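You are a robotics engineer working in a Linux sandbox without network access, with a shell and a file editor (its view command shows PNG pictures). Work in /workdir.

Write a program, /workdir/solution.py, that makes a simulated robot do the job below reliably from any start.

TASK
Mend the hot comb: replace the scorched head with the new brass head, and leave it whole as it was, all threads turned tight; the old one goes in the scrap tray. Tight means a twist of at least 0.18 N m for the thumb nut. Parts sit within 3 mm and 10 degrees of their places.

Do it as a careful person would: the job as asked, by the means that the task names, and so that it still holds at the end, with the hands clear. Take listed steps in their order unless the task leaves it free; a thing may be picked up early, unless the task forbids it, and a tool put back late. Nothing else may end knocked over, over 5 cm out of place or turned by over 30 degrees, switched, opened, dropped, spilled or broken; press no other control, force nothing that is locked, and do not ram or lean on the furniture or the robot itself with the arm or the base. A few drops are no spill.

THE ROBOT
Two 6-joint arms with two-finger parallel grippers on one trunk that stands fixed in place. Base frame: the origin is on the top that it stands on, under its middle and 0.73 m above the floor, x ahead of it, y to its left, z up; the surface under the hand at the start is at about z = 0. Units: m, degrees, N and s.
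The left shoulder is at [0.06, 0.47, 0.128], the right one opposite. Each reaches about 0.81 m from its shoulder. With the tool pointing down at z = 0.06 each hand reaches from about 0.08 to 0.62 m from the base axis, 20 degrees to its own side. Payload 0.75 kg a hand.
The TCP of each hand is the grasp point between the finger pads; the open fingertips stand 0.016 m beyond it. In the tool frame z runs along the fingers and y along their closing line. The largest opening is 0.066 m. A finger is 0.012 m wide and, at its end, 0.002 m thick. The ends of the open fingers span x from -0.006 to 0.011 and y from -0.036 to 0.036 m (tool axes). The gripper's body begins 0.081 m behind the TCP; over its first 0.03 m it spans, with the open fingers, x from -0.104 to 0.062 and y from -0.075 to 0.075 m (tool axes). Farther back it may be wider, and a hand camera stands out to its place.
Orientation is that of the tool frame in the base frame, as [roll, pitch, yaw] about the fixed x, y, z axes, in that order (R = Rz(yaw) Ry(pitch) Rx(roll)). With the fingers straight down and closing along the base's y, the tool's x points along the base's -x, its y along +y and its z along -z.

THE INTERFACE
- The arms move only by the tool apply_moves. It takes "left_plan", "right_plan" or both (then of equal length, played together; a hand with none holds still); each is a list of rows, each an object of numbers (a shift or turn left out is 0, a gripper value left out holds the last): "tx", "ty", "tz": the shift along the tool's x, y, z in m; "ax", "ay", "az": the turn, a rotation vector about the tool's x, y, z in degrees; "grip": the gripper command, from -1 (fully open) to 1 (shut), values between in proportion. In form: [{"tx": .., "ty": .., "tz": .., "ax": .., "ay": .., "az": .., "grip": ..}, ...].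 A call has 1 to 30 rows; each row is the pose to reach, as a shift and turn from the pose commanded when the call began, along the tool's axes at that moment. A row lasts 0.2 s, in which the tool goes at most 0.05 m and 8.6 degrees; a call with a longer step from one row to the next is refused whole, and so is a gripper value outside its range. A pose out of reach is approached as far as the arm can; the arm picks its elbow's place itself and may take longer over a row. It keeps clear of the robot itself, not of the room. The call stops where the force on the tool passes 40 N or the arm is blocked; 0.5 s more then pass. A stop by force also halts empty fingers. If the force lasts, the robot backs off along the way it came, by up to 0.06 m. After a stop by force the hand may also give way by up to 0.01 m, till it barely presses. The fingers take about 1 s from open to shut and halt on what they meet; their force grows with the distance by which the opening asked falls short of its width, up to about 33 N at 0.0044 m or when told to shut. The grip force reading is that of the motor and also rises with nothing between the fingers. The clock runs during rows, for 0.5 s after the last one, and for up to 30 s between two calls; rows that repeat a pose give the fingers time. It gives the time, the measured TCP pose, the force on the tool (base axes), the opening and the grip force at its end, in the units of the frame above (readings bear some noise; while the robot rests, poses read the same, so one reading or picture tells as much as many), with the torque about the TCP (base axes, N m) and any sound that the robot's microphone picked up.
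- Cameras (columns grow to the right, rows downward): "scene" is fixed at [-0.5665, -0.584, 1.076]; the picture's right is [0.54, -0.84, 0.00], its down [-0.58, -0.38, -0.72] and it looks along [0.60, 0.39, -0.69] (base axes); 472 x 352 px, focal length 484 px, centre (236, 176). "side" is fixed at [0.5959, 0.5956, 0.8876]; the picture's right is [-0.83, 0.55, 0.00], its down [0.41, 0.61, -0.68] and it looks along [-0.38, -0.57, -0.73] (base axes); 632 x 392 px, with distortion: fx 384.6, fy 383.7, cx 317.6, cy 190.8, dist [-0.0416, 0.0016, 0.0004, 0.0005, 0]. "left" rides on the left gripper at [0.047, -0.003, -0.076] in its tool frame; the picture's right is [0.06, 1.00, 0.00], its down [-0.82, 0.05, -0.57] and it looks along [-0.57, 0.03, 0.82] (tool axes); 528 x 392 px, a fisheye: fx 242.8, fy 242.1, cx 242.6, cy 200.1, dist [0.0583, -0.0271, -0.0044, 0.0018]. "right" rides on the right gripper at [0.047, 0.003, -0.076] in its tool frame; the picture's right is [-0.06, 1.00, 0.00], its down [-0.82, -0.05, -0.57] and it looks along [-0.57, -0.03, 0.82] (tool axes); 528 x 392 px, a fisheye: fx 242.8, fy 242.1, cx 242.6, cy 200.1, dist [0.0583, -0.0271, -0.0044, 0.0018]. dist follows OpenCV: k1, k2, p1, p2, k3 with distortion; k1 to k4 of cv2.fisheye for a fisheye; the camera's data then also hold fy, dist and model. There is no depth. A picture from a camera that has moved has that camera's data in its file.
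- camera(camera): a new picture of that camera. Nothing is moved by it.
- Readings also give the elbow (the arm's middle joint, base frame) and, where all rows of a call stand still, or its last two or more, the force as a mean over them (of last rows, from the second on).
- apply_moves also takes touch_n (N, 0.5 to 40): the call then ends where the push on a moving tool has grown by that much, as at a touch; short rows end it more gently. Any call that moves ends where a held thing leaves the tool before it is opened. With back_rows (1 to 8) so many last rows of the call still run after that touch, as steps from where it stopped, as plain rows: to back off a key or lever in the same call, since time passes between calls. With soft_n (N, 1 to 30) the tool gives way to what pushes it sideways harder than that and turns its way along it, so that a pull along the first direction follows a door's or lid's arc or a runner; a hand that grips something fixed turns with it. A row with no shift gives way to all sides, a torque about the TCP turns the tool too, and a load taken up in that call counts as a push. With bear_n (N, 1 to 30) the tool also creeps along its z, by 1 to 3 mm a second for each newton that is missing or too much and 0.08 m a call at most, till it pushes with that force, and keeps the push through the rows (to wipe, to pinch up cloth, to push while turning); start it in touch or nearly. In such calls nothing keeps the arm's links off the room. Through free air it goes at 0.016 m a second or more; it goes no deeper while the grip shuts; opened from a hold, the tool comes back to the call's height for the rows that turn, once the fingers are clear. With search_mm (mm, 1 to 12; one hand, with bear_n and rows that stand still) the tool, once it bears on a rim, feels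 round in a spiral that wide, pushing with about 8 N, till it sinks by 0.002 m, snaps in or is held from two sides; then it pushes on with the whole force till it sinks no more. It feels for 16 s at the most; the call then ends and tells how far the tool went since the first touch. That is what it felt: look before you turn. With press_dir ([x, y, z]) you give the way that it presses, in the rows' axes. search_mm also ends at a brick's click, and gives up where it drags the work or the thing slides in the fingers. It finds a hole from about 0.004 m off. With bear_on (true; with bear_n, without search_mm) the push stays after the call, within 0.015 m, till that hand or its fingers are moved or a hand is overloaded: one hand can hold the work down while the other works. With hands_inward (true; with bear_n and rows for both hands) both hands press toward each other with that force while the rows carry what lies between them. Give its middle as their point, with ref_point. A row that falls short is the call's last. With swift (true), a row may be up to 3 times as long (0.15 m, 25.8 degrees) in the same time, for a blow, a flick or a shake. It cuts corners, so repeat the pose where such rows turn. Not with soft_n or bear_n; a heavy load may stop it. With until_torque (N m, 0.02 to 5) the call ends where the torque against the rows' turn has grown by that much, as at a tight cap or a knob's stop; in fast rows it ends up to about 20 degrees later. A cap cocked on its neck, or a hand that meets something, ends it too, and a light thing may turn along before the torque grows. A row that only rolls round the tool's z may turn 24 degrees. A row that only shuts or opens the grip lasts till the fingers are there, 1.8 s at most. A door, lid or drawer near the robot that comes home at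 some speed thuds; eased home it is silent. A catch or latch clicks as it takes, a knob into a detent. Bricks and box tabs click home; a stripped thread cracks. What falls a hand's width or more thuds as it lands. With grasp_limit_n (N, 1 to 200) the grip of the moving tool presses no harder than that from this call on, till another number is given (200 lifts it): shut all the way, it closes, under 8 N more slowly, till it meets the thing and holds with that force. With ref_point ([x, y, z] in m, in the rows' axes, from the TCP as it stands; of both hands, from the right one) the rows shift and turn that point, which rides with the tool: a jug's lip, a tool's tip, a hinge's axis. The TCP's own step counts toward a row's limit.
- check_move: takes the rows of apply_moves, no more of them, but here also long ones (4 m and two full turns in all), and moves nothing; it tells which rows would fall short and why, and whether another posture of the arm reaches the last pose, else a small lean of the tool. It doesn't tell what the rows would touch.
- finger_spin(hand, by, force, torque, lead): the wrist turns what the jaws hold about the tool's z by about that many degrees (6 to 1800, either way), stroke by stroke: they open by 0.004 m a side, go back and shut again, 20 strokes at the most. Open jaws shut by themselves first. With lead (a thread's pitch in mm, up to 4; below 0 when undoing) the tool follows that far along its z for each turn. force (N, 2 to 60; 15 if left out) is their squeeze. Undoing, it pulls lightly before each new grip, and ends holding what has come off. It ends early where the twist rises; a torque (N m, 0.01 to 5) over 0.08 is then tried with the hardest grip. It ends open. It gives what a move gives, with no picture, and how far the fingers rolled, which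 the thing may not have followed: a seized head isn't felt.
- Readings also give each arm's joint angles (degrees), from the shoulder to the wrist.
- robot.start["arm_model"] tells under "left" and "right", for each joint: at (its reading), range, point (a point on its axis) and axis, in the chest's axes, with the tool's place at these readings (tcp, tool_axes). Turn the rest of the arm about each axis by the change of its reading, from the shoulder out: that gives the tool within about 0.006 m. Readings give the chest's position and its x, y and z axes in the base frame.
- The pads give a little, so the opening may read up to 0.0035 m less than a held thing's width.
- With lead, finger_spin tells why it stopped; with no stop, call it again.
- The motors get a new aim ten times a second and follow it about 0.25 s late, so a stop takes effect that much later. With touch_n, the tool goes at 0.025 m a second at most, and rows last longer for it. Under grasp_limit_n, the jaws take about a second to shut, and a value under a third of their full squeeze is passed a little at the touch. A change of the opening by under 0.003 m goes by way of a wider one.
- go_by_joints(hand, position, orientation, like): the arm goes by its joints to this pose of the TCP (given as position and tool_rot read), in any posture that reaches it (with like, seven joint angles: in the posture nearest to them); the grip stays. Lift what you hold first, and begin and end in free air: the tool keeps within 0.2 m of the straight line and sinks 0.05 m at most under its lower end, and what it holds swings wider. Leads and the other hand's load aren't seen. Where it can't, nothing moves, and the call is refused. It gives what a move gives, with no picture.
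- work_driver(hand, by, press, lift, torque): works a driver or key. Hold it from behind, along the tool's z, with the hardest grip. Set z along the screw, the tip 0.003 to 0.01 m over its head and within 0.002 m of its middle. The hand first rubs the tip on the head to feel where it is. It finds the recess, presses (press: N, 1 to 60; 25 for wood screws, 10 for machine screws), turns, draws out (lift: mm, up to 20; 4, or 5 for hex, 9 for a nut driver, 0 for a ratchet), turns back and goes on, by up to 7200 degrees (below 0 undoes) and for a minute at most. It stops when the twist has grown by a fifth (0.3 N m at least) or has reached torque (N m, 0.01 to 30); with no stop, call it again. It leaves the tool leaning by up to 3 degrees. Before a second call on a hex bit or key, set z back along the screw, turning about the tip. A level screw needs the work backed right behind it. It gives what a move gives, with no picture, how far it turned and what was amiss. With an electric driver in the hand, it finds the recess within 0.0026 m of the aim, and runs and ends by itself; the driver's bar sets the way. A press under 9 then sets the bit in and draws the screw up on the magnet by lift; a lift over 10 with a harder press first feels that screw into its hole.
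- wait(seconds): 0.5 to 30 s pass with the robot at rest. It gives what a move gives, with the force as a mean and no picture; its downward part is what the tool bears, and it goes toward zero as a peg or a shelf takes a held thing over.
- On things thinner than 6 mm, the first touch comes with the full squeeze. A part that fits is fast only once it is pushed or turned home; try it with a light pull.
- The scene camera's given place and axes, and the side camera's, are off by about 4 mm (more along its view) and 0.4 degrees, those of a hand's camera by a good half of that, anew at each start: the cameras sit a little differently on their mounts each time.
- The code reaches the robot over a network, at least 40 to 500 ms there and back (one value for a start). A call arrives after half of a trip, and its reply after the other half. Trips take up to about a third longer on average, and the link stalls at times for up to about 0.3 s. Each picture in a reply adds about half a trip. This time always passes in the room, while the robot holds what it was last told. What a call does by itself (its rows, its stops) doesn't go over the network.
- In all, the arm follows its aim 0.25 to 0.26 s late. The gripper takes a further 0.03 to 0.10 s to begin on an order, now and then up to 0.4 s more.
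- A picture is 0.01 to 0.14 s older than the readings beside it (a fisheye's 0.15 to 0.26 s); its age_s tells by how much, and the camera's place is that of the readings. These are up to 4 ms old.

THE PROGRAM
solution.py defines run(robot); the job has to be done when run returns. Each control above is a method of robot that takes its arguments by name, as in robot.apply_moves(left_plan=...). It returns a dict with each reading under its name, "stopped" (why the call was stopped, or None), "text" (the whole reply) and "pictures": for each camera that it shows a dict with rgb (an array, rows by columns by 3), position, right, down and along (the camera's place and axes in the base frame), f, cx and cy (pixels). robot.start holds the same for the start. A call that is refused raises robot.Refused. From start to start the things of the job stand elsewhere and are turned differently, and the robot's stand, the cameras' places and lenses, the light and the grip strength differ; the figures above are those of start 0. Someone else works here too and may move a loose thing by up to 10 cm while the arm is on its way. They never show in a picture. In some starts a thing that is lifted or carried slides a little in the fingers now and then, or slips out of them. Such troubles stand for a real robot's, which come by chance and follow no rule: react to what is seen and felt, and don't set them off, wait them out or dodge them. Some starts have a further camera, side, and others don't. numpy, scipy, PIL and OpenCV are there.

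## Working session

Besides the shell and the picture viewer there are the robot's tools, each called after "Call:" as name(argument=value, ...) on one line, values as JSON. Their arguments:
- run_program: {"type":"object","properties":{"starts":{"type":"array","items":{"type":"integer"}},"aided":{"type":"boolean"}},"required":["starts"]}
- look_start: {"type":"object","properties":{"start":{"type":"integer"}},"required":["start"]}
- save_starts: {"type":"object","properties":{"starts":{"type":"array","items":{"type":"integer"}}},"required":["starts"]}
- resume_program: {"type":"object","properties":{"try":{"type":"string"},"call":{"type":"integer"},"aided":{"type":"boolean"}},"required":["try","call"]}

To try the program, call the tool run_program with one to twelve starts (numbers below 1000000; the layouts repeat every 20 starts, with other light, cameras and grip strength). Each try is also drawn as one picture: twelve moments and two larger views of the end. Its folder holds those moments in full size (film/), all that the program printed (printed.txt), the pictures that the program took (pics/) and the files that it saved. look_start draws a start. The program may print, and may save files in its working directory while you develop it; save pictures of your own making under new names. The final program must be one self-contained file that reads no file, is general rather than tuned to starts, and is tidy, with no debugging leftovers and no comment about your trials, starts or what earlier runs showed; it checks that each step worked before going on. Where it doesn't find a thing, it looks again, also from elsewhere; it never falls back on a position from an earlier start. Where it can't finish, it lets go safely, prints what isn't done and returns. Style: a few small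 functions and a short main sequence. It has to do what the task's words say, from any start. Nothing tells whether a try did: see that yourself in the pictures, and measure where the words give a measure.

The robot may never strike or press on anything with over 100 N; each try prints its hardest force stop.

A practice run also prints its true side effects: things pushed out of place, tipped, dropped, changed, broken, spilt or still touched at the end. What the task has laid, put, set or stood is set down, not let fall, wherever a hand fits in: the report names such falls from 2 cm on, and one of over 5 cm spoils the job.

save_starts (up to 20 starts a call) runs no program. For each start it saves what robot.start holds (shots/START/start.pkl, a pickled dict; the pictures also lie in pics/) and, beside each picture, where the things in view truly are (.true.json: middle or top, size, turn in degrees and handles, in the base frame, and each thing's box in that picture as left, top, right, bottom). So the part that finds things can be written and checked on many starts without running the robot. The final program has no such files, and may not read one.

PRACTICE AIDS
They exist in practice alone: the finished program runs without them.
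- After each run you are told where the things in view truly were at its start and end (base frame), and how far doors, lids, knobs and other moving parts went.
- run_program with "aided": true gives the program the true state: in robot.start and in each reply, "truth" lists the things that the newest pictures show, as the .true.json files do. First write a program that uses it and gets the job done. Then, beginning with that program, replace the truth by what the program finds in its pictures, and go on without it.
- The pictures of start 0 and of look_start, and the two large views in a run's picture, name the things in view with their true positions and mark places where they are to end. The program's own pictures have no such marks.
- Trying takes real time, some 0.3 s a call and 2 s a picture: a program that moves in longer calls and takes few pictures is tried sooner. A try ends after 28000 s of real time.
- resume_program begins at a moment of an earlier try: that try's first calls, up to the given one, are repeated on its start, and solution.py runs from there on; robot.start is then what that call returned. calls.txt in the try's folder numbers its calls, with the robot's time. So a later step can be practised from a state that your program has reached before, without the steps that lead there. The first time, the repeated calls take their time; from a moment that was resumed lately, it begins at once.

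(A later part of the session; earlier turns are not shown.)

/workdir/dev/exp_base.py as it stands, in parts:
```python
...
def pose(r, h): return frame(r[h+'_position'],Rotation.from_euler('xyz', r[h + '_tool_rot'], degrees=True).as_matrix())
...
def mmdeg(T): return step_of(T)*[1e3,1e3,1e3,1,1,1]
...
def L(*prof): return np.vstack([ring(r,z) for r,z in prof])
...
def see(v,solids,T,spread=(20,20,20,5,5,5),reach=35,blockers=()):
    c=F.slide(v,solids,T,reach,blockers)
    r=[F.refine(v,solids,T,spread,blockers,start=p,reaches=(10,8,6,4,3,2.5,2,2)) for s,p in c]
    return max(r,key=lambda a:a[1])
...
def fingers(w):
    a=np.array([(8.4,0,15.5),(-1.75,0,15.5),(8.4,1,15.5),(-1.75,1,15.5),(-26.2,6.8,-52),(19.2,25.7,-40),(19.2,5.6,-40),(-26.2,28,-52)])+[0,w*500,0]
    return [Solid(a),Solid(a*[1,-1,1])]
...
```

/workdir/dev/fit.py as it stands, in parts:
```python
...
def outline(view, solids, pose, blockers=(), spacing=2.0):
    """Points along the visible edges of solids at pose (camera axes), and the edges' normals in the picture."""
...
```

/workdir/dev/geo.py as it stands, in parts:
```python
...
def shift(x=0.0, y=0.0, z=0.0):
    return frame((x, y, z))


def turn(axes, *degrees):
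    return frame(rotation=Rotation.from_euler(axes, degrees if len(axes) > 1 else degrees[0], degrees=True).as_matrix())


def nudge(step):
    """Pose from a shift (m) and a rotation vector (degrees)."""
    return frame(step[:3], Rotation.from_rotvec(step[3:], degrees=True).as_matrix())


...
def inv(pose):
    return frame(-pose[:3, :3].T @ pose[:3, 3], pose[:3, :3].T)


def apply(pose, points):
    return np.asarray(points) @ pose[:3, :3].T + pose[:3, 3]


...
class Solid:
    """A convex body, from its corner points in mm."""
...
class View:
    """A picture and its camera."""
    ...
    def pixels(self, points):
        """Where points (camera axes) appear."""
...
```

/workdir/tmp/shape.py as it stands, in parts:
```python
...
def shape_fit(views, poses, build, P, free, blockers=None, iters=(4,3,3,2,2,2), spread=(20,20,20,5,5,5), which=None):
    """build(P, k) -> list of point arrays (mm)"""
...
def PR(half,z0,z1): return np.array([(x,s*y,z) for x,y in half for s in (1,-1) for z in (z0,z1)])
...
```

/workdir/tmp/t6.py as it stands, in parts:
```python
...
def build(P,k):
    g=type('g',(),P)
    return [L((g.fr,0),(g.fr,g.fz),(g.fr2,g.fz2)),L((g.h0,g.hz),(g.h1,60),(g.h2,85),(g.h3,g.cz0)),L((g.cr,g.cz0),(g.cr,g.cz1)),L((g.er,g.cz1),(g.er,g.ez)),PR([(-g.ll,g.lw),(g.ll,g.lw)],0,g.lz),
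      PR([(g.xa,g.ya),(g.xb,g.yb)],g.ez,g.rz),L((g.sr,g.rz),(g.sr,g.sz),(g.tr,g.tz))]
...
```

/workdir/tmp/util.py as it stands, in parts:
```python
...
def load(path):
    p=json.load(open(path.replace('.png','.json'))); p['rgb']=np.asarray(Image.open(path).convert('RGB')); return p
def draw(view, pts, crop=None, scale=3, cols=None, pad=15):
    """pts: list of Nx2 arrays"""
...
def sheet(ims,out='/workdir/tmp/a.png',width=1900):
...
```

View /workdir/tmp/a.png

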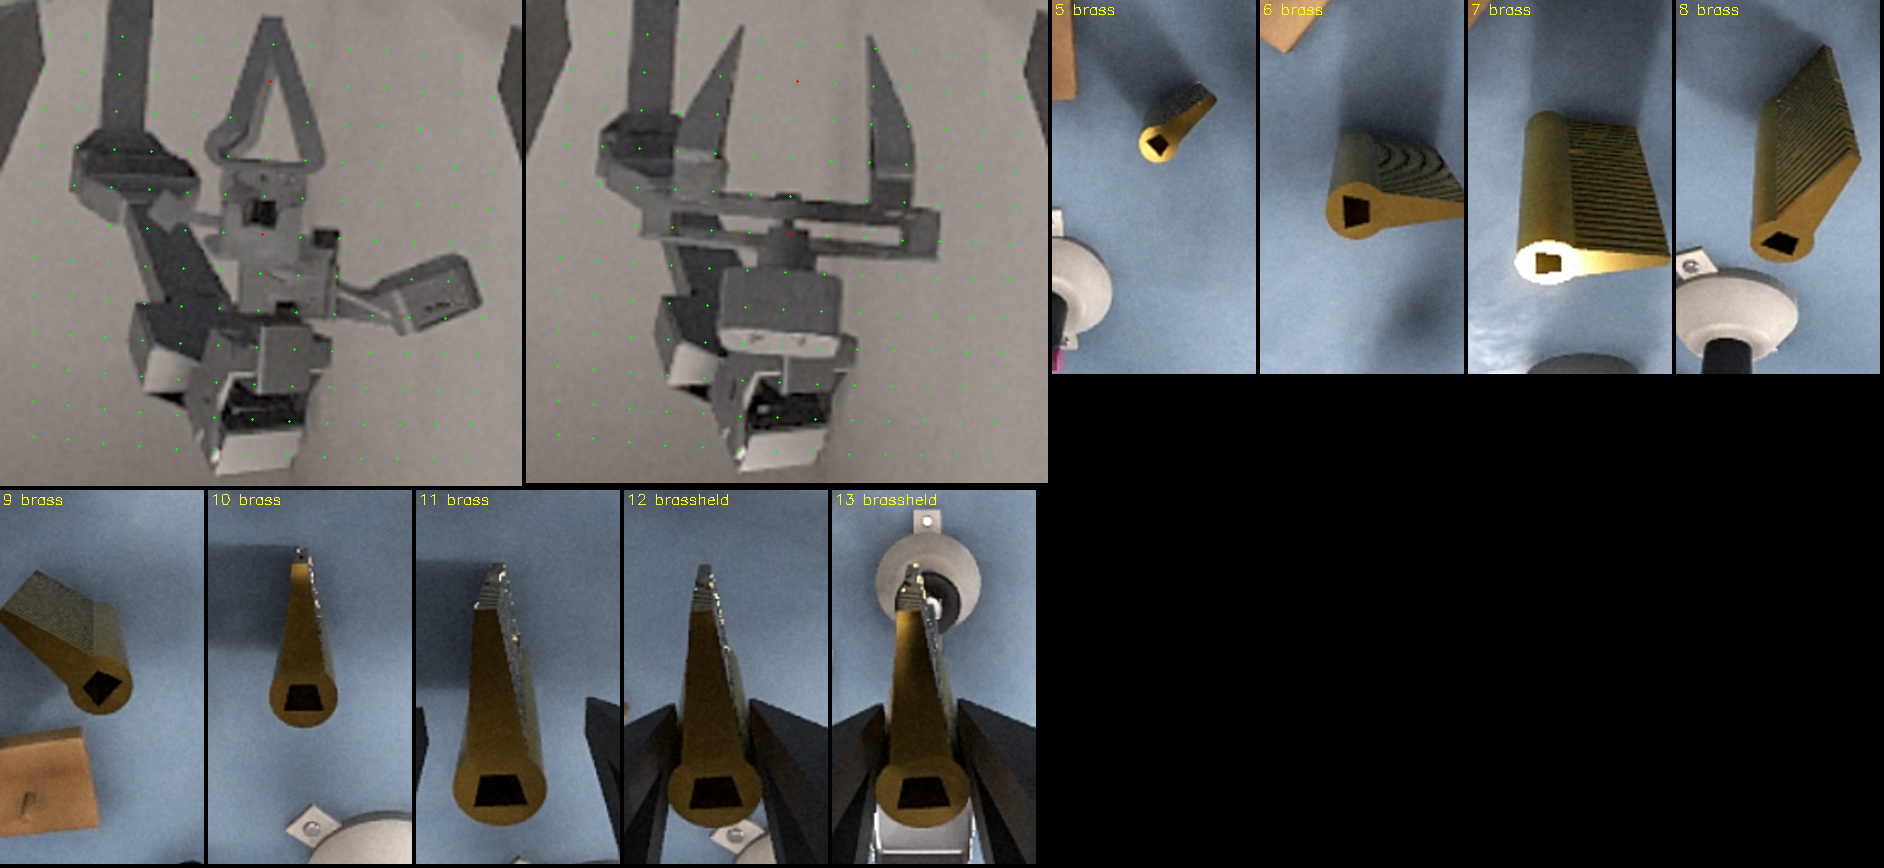

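```bash
cd /workdir
cd tmp; cat > t8.py <<'E'
from shape import *
import exp_base as E
def entries(run,tags):
    out=[]
    for e in pickle.load(open(f'/workdir/runs/{run}/log.pkl','rb')):
        if e['tag'] in tags:
            v=View(e['pic']); v.pose=E.pose(e['r'],e['h'])@e['mount']; out.append((v,e))
    return out
def part(name,ents,P,build,free,off,h,spread=(10,10,6,3,3,4)):
    S=[Solid(a) for a in build(P,0)];views=[];poses=[];bl=[]
    for v,e in ents:
        t={t['name']:t for t in e['truth']}.get(name)
        if not t: continue
        W=shift(*t['centre'])@turn('z',t['yaw'])@shift(-off,0,-h/2)
        if name=='thumb nut': W=shift(*W[:3,3])
        b=[(E.fingers(e['r'][e['h']+'_grip_width']),inv(e['mount']))]
        X=shift(*v.pose[:3,3])@nudge(np.array([0,-.002,0,-1.6,-.9,2.5]))@shift(*-v.pose[:3,3])
        T,sc=E.see(v,S,inv(X@v.pose)@W,spread,25,b); views.append(v);poses.append(T);bl.append(b)
    P,poses=shape_fit(views,poses,build,P,free,bl,spread=spread)
    for v,T in zip(views,poses): print(E.mmdeg(inv(turn('y',180))@inv(ents[0][1]['mount']@np.eye(4))@np.eye(4)) [:0],end='')
    return [draw(v,[v.pixels(apply(T,F.outline(v,[Solid(a) for a in build(P,0)],T,b,3)[0]))],scale=3,pad=6) for v,T,b in zip(views,poses,bl)]
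def bh(P,k):
    g=type('g',(),P)
    return [L((g.sr,0),(g.sr,72)),PR([(6,g.t0),(g.tx,g.t1)],0,72),PR([(g.xa,g.ya),(g.xb,g.yb)],-.02,72.02)]
ims=part('brass head',entries('008_start7',('brass','brassheld')),dict(sr=9,t0=5.5,tx=36,t1=1.7,xa=4,ya=3.7,xb=-4,yb=5.5),bh,'sr t0 t1 xa ya xb yb'.split(),.0135,.072)
def bg(P,k):
    g=type('g',(),P)
    a=np.radians(np.arange(80,181,10))
    return [PR([(g.r*np.cos(t),g.r*np.sin(t)+1e-3) for t in a]+[(g.x1,g.y1),(g.x2,g.y2),(g.x3,g.y3)],0,12),PR([(g.xa,g.ya),(g.xb,g.yb)],-.02,12.02)]
ims+=part('heat guard',entries('008_start7',('guard',))+entries('006_start7',('guard','guardheld')),dict(r=13.4,x1=34.5,y1=6,x2=37.3,y2=4,x3=38.8,y3=1.2,xa=4,ya=3.7,xb=-4,yb=5.5),bg,'r y1 y2 x3 xa ya xb yb'.split(),.0125,.012)[:5]
def bn(P,k):
    g=type('g',(),P)
    return [L((g.r,0),(g.r,g.z)),L((g.r2,g.z),(g.r2,20))]
ims+=part('thumb nut',entries('008_start7',('nut',))+entries('006_start7',('nut','nutheld')),dict(r=12.8,z=17,r2=12),bn,'r z r2'.split(),0,.02)
sheet(ims)
E
python3 t8.py
```

```text
scores [0.75 0.72 0.79 0.74 0.8  0.7  0.71 0.69 0.67]
sr=9.33(0.04), t0=6.15(0.04), t1=1.63(0.04), xa=3.64(0.07), ya=3.44(0.08), xb=-3.88(0.07), yb=5.46(0.08)
[][][][][][][][][]scores [0.94 0.89 0.96 0.81 0.82 0.85 0.86 0.89 0.92]
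r=13.43(0.05), y1=5.85(0.05), y2=3.97(0.16), x3=38.53(0.14), xa=3.90(0.09), ya=3.39(0.08), xb=-3.92(0.07), yb=5.54(0.08)
[][][][][][][][][]scores [0.55 0.76 0.58 0.58 0.57]
r=13.99(0.15), z=16.86(0.11), r2=12.89(0.15)
[][][][][]
```

View /workdir/tmp/a.png

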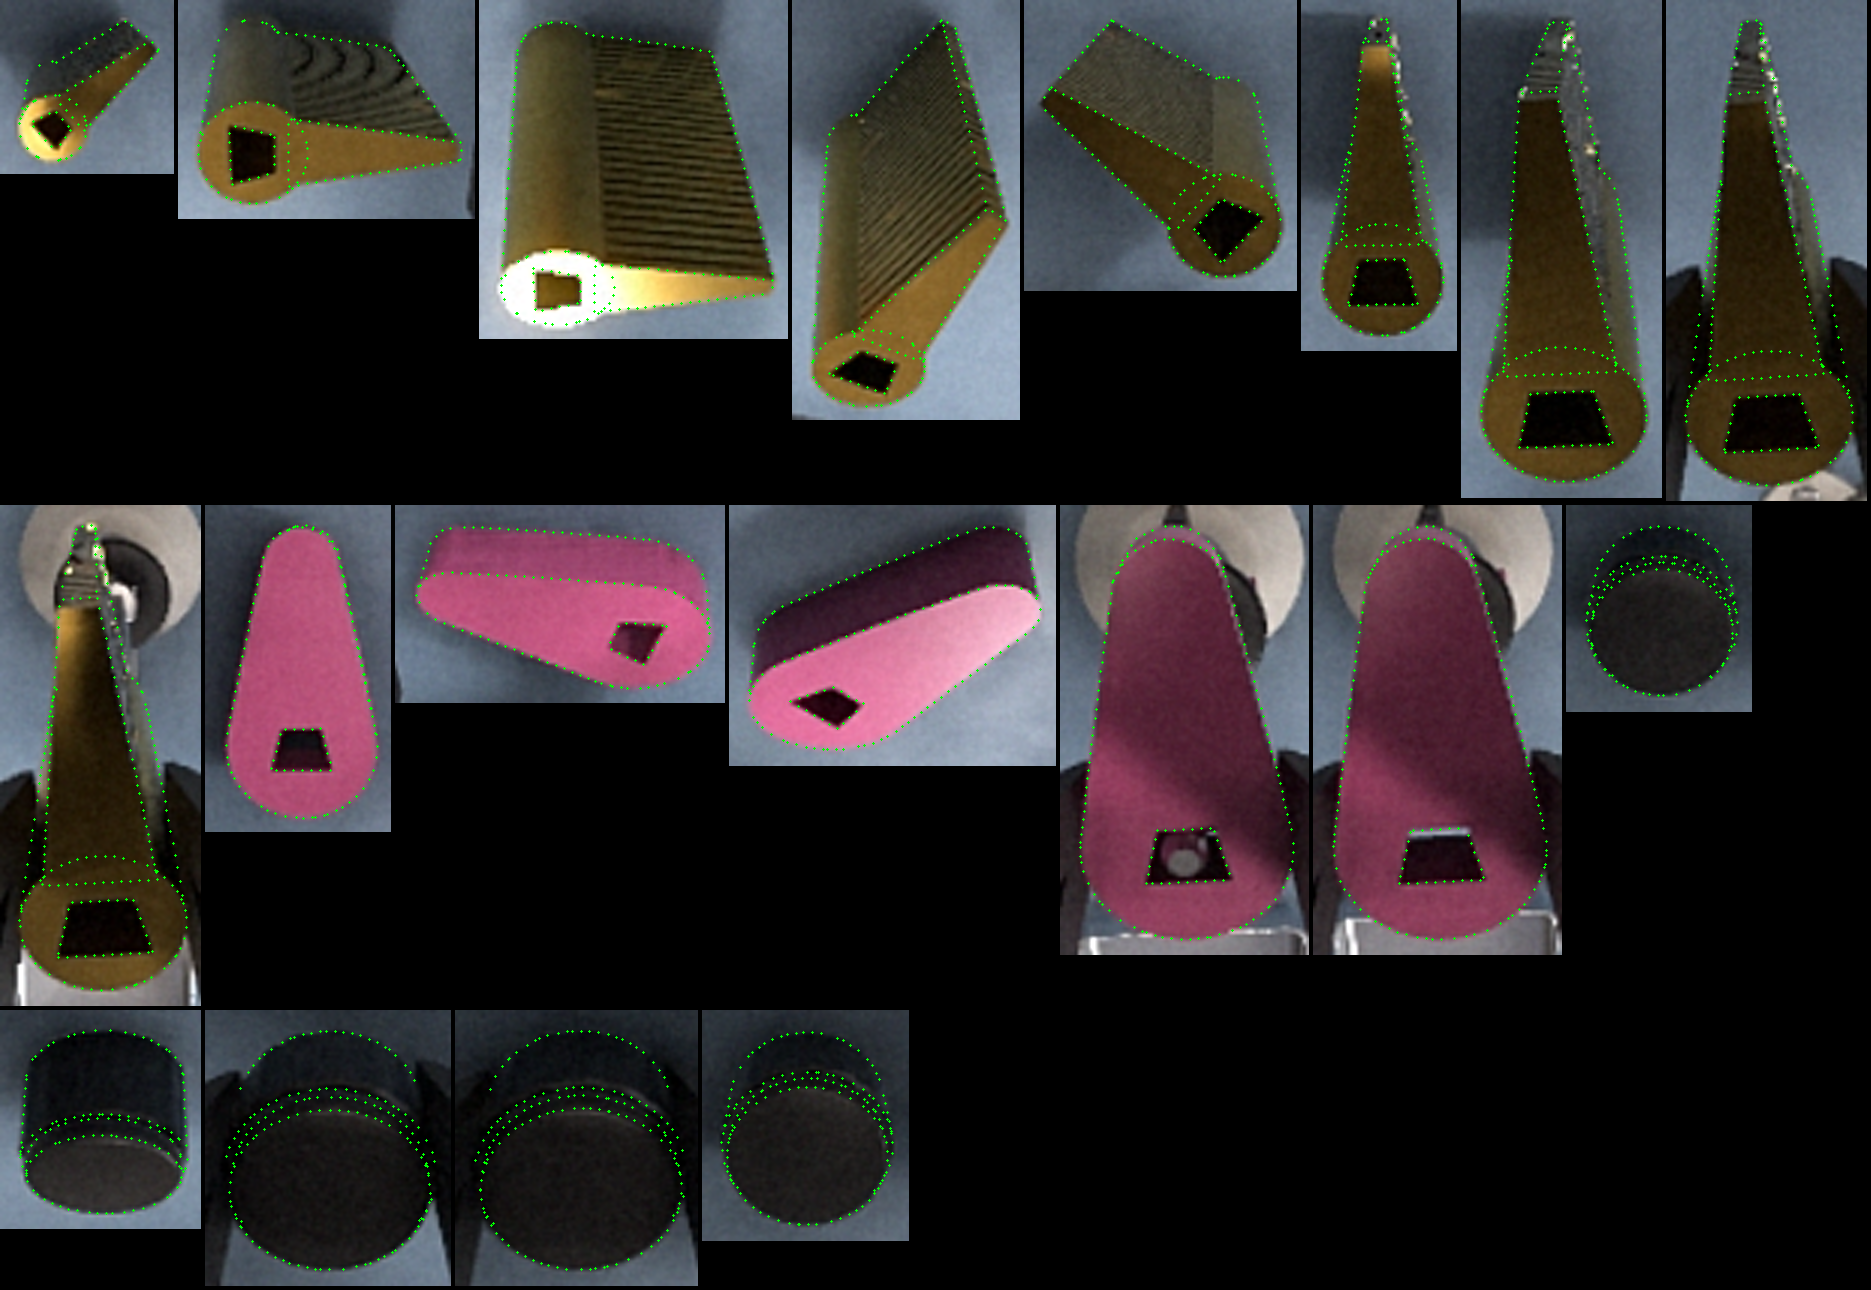

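```bash
cd /workdir; ls; cat dev/geo.py; cat dev/fit.py
```

```text
dev
pics
runs
shots
solution.py
start0
tmp
import cv2
import numpy as np
from scipy.spatial import ConvexHull
from scipy.spatial.transform import Rotation

UP = np.array([0.0, 0.0, 1.0])
MM = 0.001


def frame(position=(0, 0, 0), rotation=np.eye(3)):
    pose = np.eye(4)
    pose[:3, :3], pose[:3, 3] = rotation, position
    return pose


def shift(x=0.0, y=0.0, z=0.0):
    return frame((x, y, z))


def turn(axes, *degrees):
    return frame(rotation=Rotation.from_euler(axes, degrees if len(axes) > 1 else degrees[0], degrees=True).as_matrix())


def nudge(step):
    """Pose from a shift (m) and a rotation vector (degrees)."""
    return frame(step[:3], Rotation.from_rotvec(step[3:], degrees=True).as_matrix())


def step_of(pose):
    return np.r_[pose[:3, 3], Rotation.from_matrix(pose[:3, :3]).as_rotvec(degrees=True)]


def inv(pose):
    return frame(-pose[:3, :3].T @ pose[:3, 3], pose[:3, :3].T)


def apply(pose, points):
    return np.asarray(points) @ pose[:3, :3].T + pose[:3, 3]


def unit(v):
    return v / np.maximum(np.linalg.norm(v, axis=-1, keepdims=True), 1e-12)


class Solid:
    """A convex body, from its corner points in mm."""

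    def __init__(self, points):
        self.points = np.asarray(points, float) * MM
        hull = ConvexHull(self.points)
        face, corner = np.nonzero(hull.neighbors > np.arange(len(hull.neighbors))[:, None])
        pairs = np.c_[face, hull.neighbors[face, corner]]
        bend = np.sum(hull.equations[pairs[:, 0], :3] * hull.equations[pairs[:, 1], :3], axis=1)
        keep = bend < 0.99999
        self.ends = np.c_[hull.simplices[face, (corner + 1) % 3], hull.simplices[face, (corner + 2) % 3]][keep]
        self.sides, self.sharp = hull.equations[pairs[keep]], bend[keep] < 0.5
        self.planes = np.unique(hull.equations.round(7), axis=0)

    def edges(self, eye, creases):
        facing = self.sides @ np.r_[eye, 1] > 0
        return self.ends[(facing[:, 0] != facing[:, 1]) | (creases & self.sharp & facing.all(axis=1))]

    def hides(self, eye, points):
        """Whether the sight lines from eye to the points pass through this body."""
        gap = self.planes @ np.r_[eye, 1] + 0.3 * MM
        rate = (points - eye) @ self.planes[:, :3].T
        at = -gap / np.where(np.abs(rate) < 1e-12, 1e-12, rate)
        return np.where(rate < 0, at, 0).max(axis=1) < np.where(rate >= 0, at, 1).min(axis=1)


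def ring(radius, z, x=0.0, n=36):
    a = np.arange(n) * 2 * np.pi / n
    return np.c_[x + radius * np.cos(a), radius * np.sin(a), np.full(n, z)]


def lathe(*profile):
    return Solid(np.vstack([ring(r, z) for r, z in profile]))


def prism(half_outline, z0, z1):
    return Solid([(x, side * y, z) for x, y in half_outline for side in (1, -1) for z in (z0, z1)])


class View:
    """A picture and its camera."""

    def __init__(self, picture):
        self.rgb = np.asarray(picture['rgb'])
        axes = Rotation.from_matrix(np.c_[picture['right'], picture['down'], picture['along']]).as_matrix()
        self.pose = frame(picture['position'], axes)
        f = picture['f']
        self.lens = np.array([[f, 0, picture['cx']], [0, picture.get('fy', f), picture['cy']], [0, 0, 1]], float)
        self.fisheye = picture.get('model') == 'fisheye'
        self.dist = np.asarray(picture.get('dist', np.zeros(5)), float)
        self.image = cv2.GaussianBlur(np.sqrt(self.rgb.astype(np.float32) + 8), (0, 0), 0.6)

    def pixels(self, points):
        """Where points (camera axes) appear."""
        x, y, z = np.moveaxis(points, -1, 0)
        r = np.maximum(np.hypot(x, y), 1e-9)
        if self.fisheye:
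            a = np.arctan2(r, z)
            scale = a * np.polyval(np.r_[self.dist[::-1], 1], a * a) / r
        else:
            z = np.maximum(z, 1e-3)
            scale = np.polyval(np.r_[self.dist[1::-1], 1], np.minimum((r / z) ** 2, 2)) / z
        return np.stack([x * scale * self.lens[0, 0] + self.lens[0, 2], y * scale * self.lens[1, 1] + self.lens[1, 2]], -1)

    def rays(self, pixels):
        """Unit sight lines (camera axes) through pixels."""
        pixels = np.asarray(pixels, float).reshape(-1, 1, 2)
        undistort = cv2.fisheye.undistortPoints if self.fisheye else cv2.undistortPoints
        flat = undistort(pixels, self.lens, self.dist).reshape(-1, 2)
        return unit(np.c_[flat, np.ones(len(flat))])

    def sample(self, pixels, image=None):
        pixels = pixels.astype(np.float32)
        return cv2.remap(self.image if image is None else image, pixels[..., 0], pixels[..., 1], cv2.INTER_LINEAR, borderMode=cv2.BORDER_REPLICATE)
from geo import *


def outline(view, solids, pose, blockers=(), spacing=2.0):
    """Points along the visible edges of solids at pose (camera axes), and the edges' normals in the picture."""
    eye = inv(pose)[:3, 3]
    ends = np.vstack([s.points[s.edges(eye, True)] for s in solids])
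    length = np.linalg.norm(np.diff(view.pixels(apply(pose, ends)), axis=1)[:, 0], axis=1)
    run = np.cumsum(np.minimum(length, 400))
    marks = np.arange(spacing / 2, run[-1], spacing)
    index = np.searchsorted(run, marks)
    share = (run[index] - marks) / np.minimum(length[index], 400)
    along = ends[index, 1] - ends[index, 0]
    points = ends[index, 0] + along * share[:, None]
    seen = apply(pose, points)
    pixels = view.pixels(seen)
    keep = np.all((pixels > 3) & (pixels < np.array(view.rgb.shape[1::-1]) - 4), axis=1) & (seen[:, 2] > 0.35 * np.linalg.norm(seen, axis=1))
    for solid in solids:
        keep &= ~solid.hides(eye, points)
    for others, place in blockers:
        for solid in others:
            keep &= ~solid.hides(inv(place)[:3, 3], apply(inv(place), seen))
    tangent = unit(view.pixels(apply(pose, points + unit(along) * 0.1 * MM)) - pixels)
    outline.last = (index[keep], share[keep])
    return points[keep], tangent[keep][:, ::-1] * [1, -1]


def nearest_edges(view, pixels, normals, reach):
    """Offset along each normal to the likeliest edge within reach (px), and how distinct it is (0 to 1)."""
    steps = np.arange(-reach - 1.5, reach + 1.51, 0.5)
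    line = pixels[:, None] + normals[:, None] * steps[:, None]
    across = normals[:, None, ::-1] * [1, -1]
    profile = sum(view.sample(line + k * across) for k in (-1, 0, 1)) / 3
    slope = np.linalg.norm(profile[:, 4:] - profile[:, :-4], axis=2)
    before, here, after = slope[:, :-2], slope[:, 1:-1], slope[:, 2:]
    steps = steps[3:-3]
    merit = here / (here + 1.5) * ((here >= before) & (here > after)) * np.exp(-(steps / reach) ** 2)
    best = np.arange(len(pixels)), merit.argmax(axis=1)
    fine = 0.25 * (before[best] - after[best]) / np.minimum(before[best] - 2 * here[best] + after[best], -1e-6)
    distinct = np.clip((here[best] - 0.35) / 1.2, 0, 1) * (merit[best] > 0)
    return steps[best[1]] + np.clip(fine, -0.25, 0.25), distinct


def refine(view, solids, guess, spread, blockers=(), start=None, reaches=(7, 5, 4, 3, 2.5, 2, 2)):
    """Fit a pose (camera axes) to the picture's edges. spread: how far off guess may be, in its own axes (mm, degrees).

    Returns the pose and the share of the outline that the picture confirms."""
    spread = np.asarray(spread, float) * [MM, MM, MM, 1, 1, 1]
    x = np.zeros(6) if start is None else step_of(inv(guess) @ start) / spread
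    for reach in reaches:
        pose = guess @ nudge(x * spread)
        points, normals = outline(view, solids, pose, blockers)
        if len(points) < 12:
            return pose, 0.0
        pixels = view.pixels(apply(pose, points))
        offset, distinct = nearest_edges(view, pixels, normals, reach)
        moved = [view.pixels(apply(guess @ nudge((x + d) * spread), points)) for d in np.eye(6) * 1e-3]
        jacobian = np.sum((np.array(moved) - pixels) * normals, axis=2).T / 1e-3
        step = np.zeros(6)
        for scale in (reach / 2, reach / 3, reach / 4):
            weight = distinct / (1 + ((offset - jacobian @ step) / scale) ** 2) ** 2 / (2.5 * scale) ** 2
            step = np.linalg.solve(jacobian.T * weight @ jacobian + np.eye(6), jacobian.T * weight @ offset - x)
        x = x + step
    return guess @ nudge(x * spread), float(np.mean(distinct * np.exp(-(offset - jacobian @ step) ** 2)))


def edge_maps(view):
    """Edge strength (0 to 1) in eight directions, less the strength across each."""
    if not hasattr(view, 'maps'):
        gx, gy = (cv2.Sobel(view.image, cv2.CV_32F, k, 1 - k) / 4 for k in (1, 0))
        slopes = np.array([np.linalg.norm(gx * np.cos(a) + gy * np.sin(a), axis=2) for a in np.arange(8) * np.pi / 8])
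        clear = np.clip((slopes - 1.5 * np.roll(slopes, 4, axis=0)) / 1.5, 0, 1).astype(np.float32)
        view.maps = np.array([cv2.GaussianBlur(m, (0, 0), 1.3) for m in clear])
    return view.maps


def slide(view, solids, pose, reach, blockers=(), count=3):
    """Slide the outline over the picture by up to reach px; the best matches as (score, pose)."""
    points, normals = outline(view, solids, pose, blockers, 3.0)
    if len(points) < 8:
        return []
    pixels = view.pixels(apply(pose, points))
    kinds = np.round(np.arctan2(normals[:, 1], normals[:, 0]) * 8 / np.pi).astype(int) % 8
    maps = np.pad(edge_maps(view), ((0, 0), (reach, reach), (reach, reach)))
    score = sum(maps[k, v:v + 2 * reach + 1, u:u + 2 * reach + 1] for k, (u, v) in zip(kinds, pixels.round().astype(int))) / len(points)
    rows, cols = np.nonzero(score == cv2.dilate(score, np.ones((7, 7))))
    found = []
    for i in np.argsort(-score[rows, cols])[:count]:
        old, new = view.rays([pixels.mean(axis=0), pixels.mean(axis=0) + (cols[i] - reach, rows[i] - reach)])
        found.append((score[rows[i], cols[i]], frame(rotation=Rotation.from_rotvec(np.cross(old, new)).as_matrix()) @ pose))
    return found
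```

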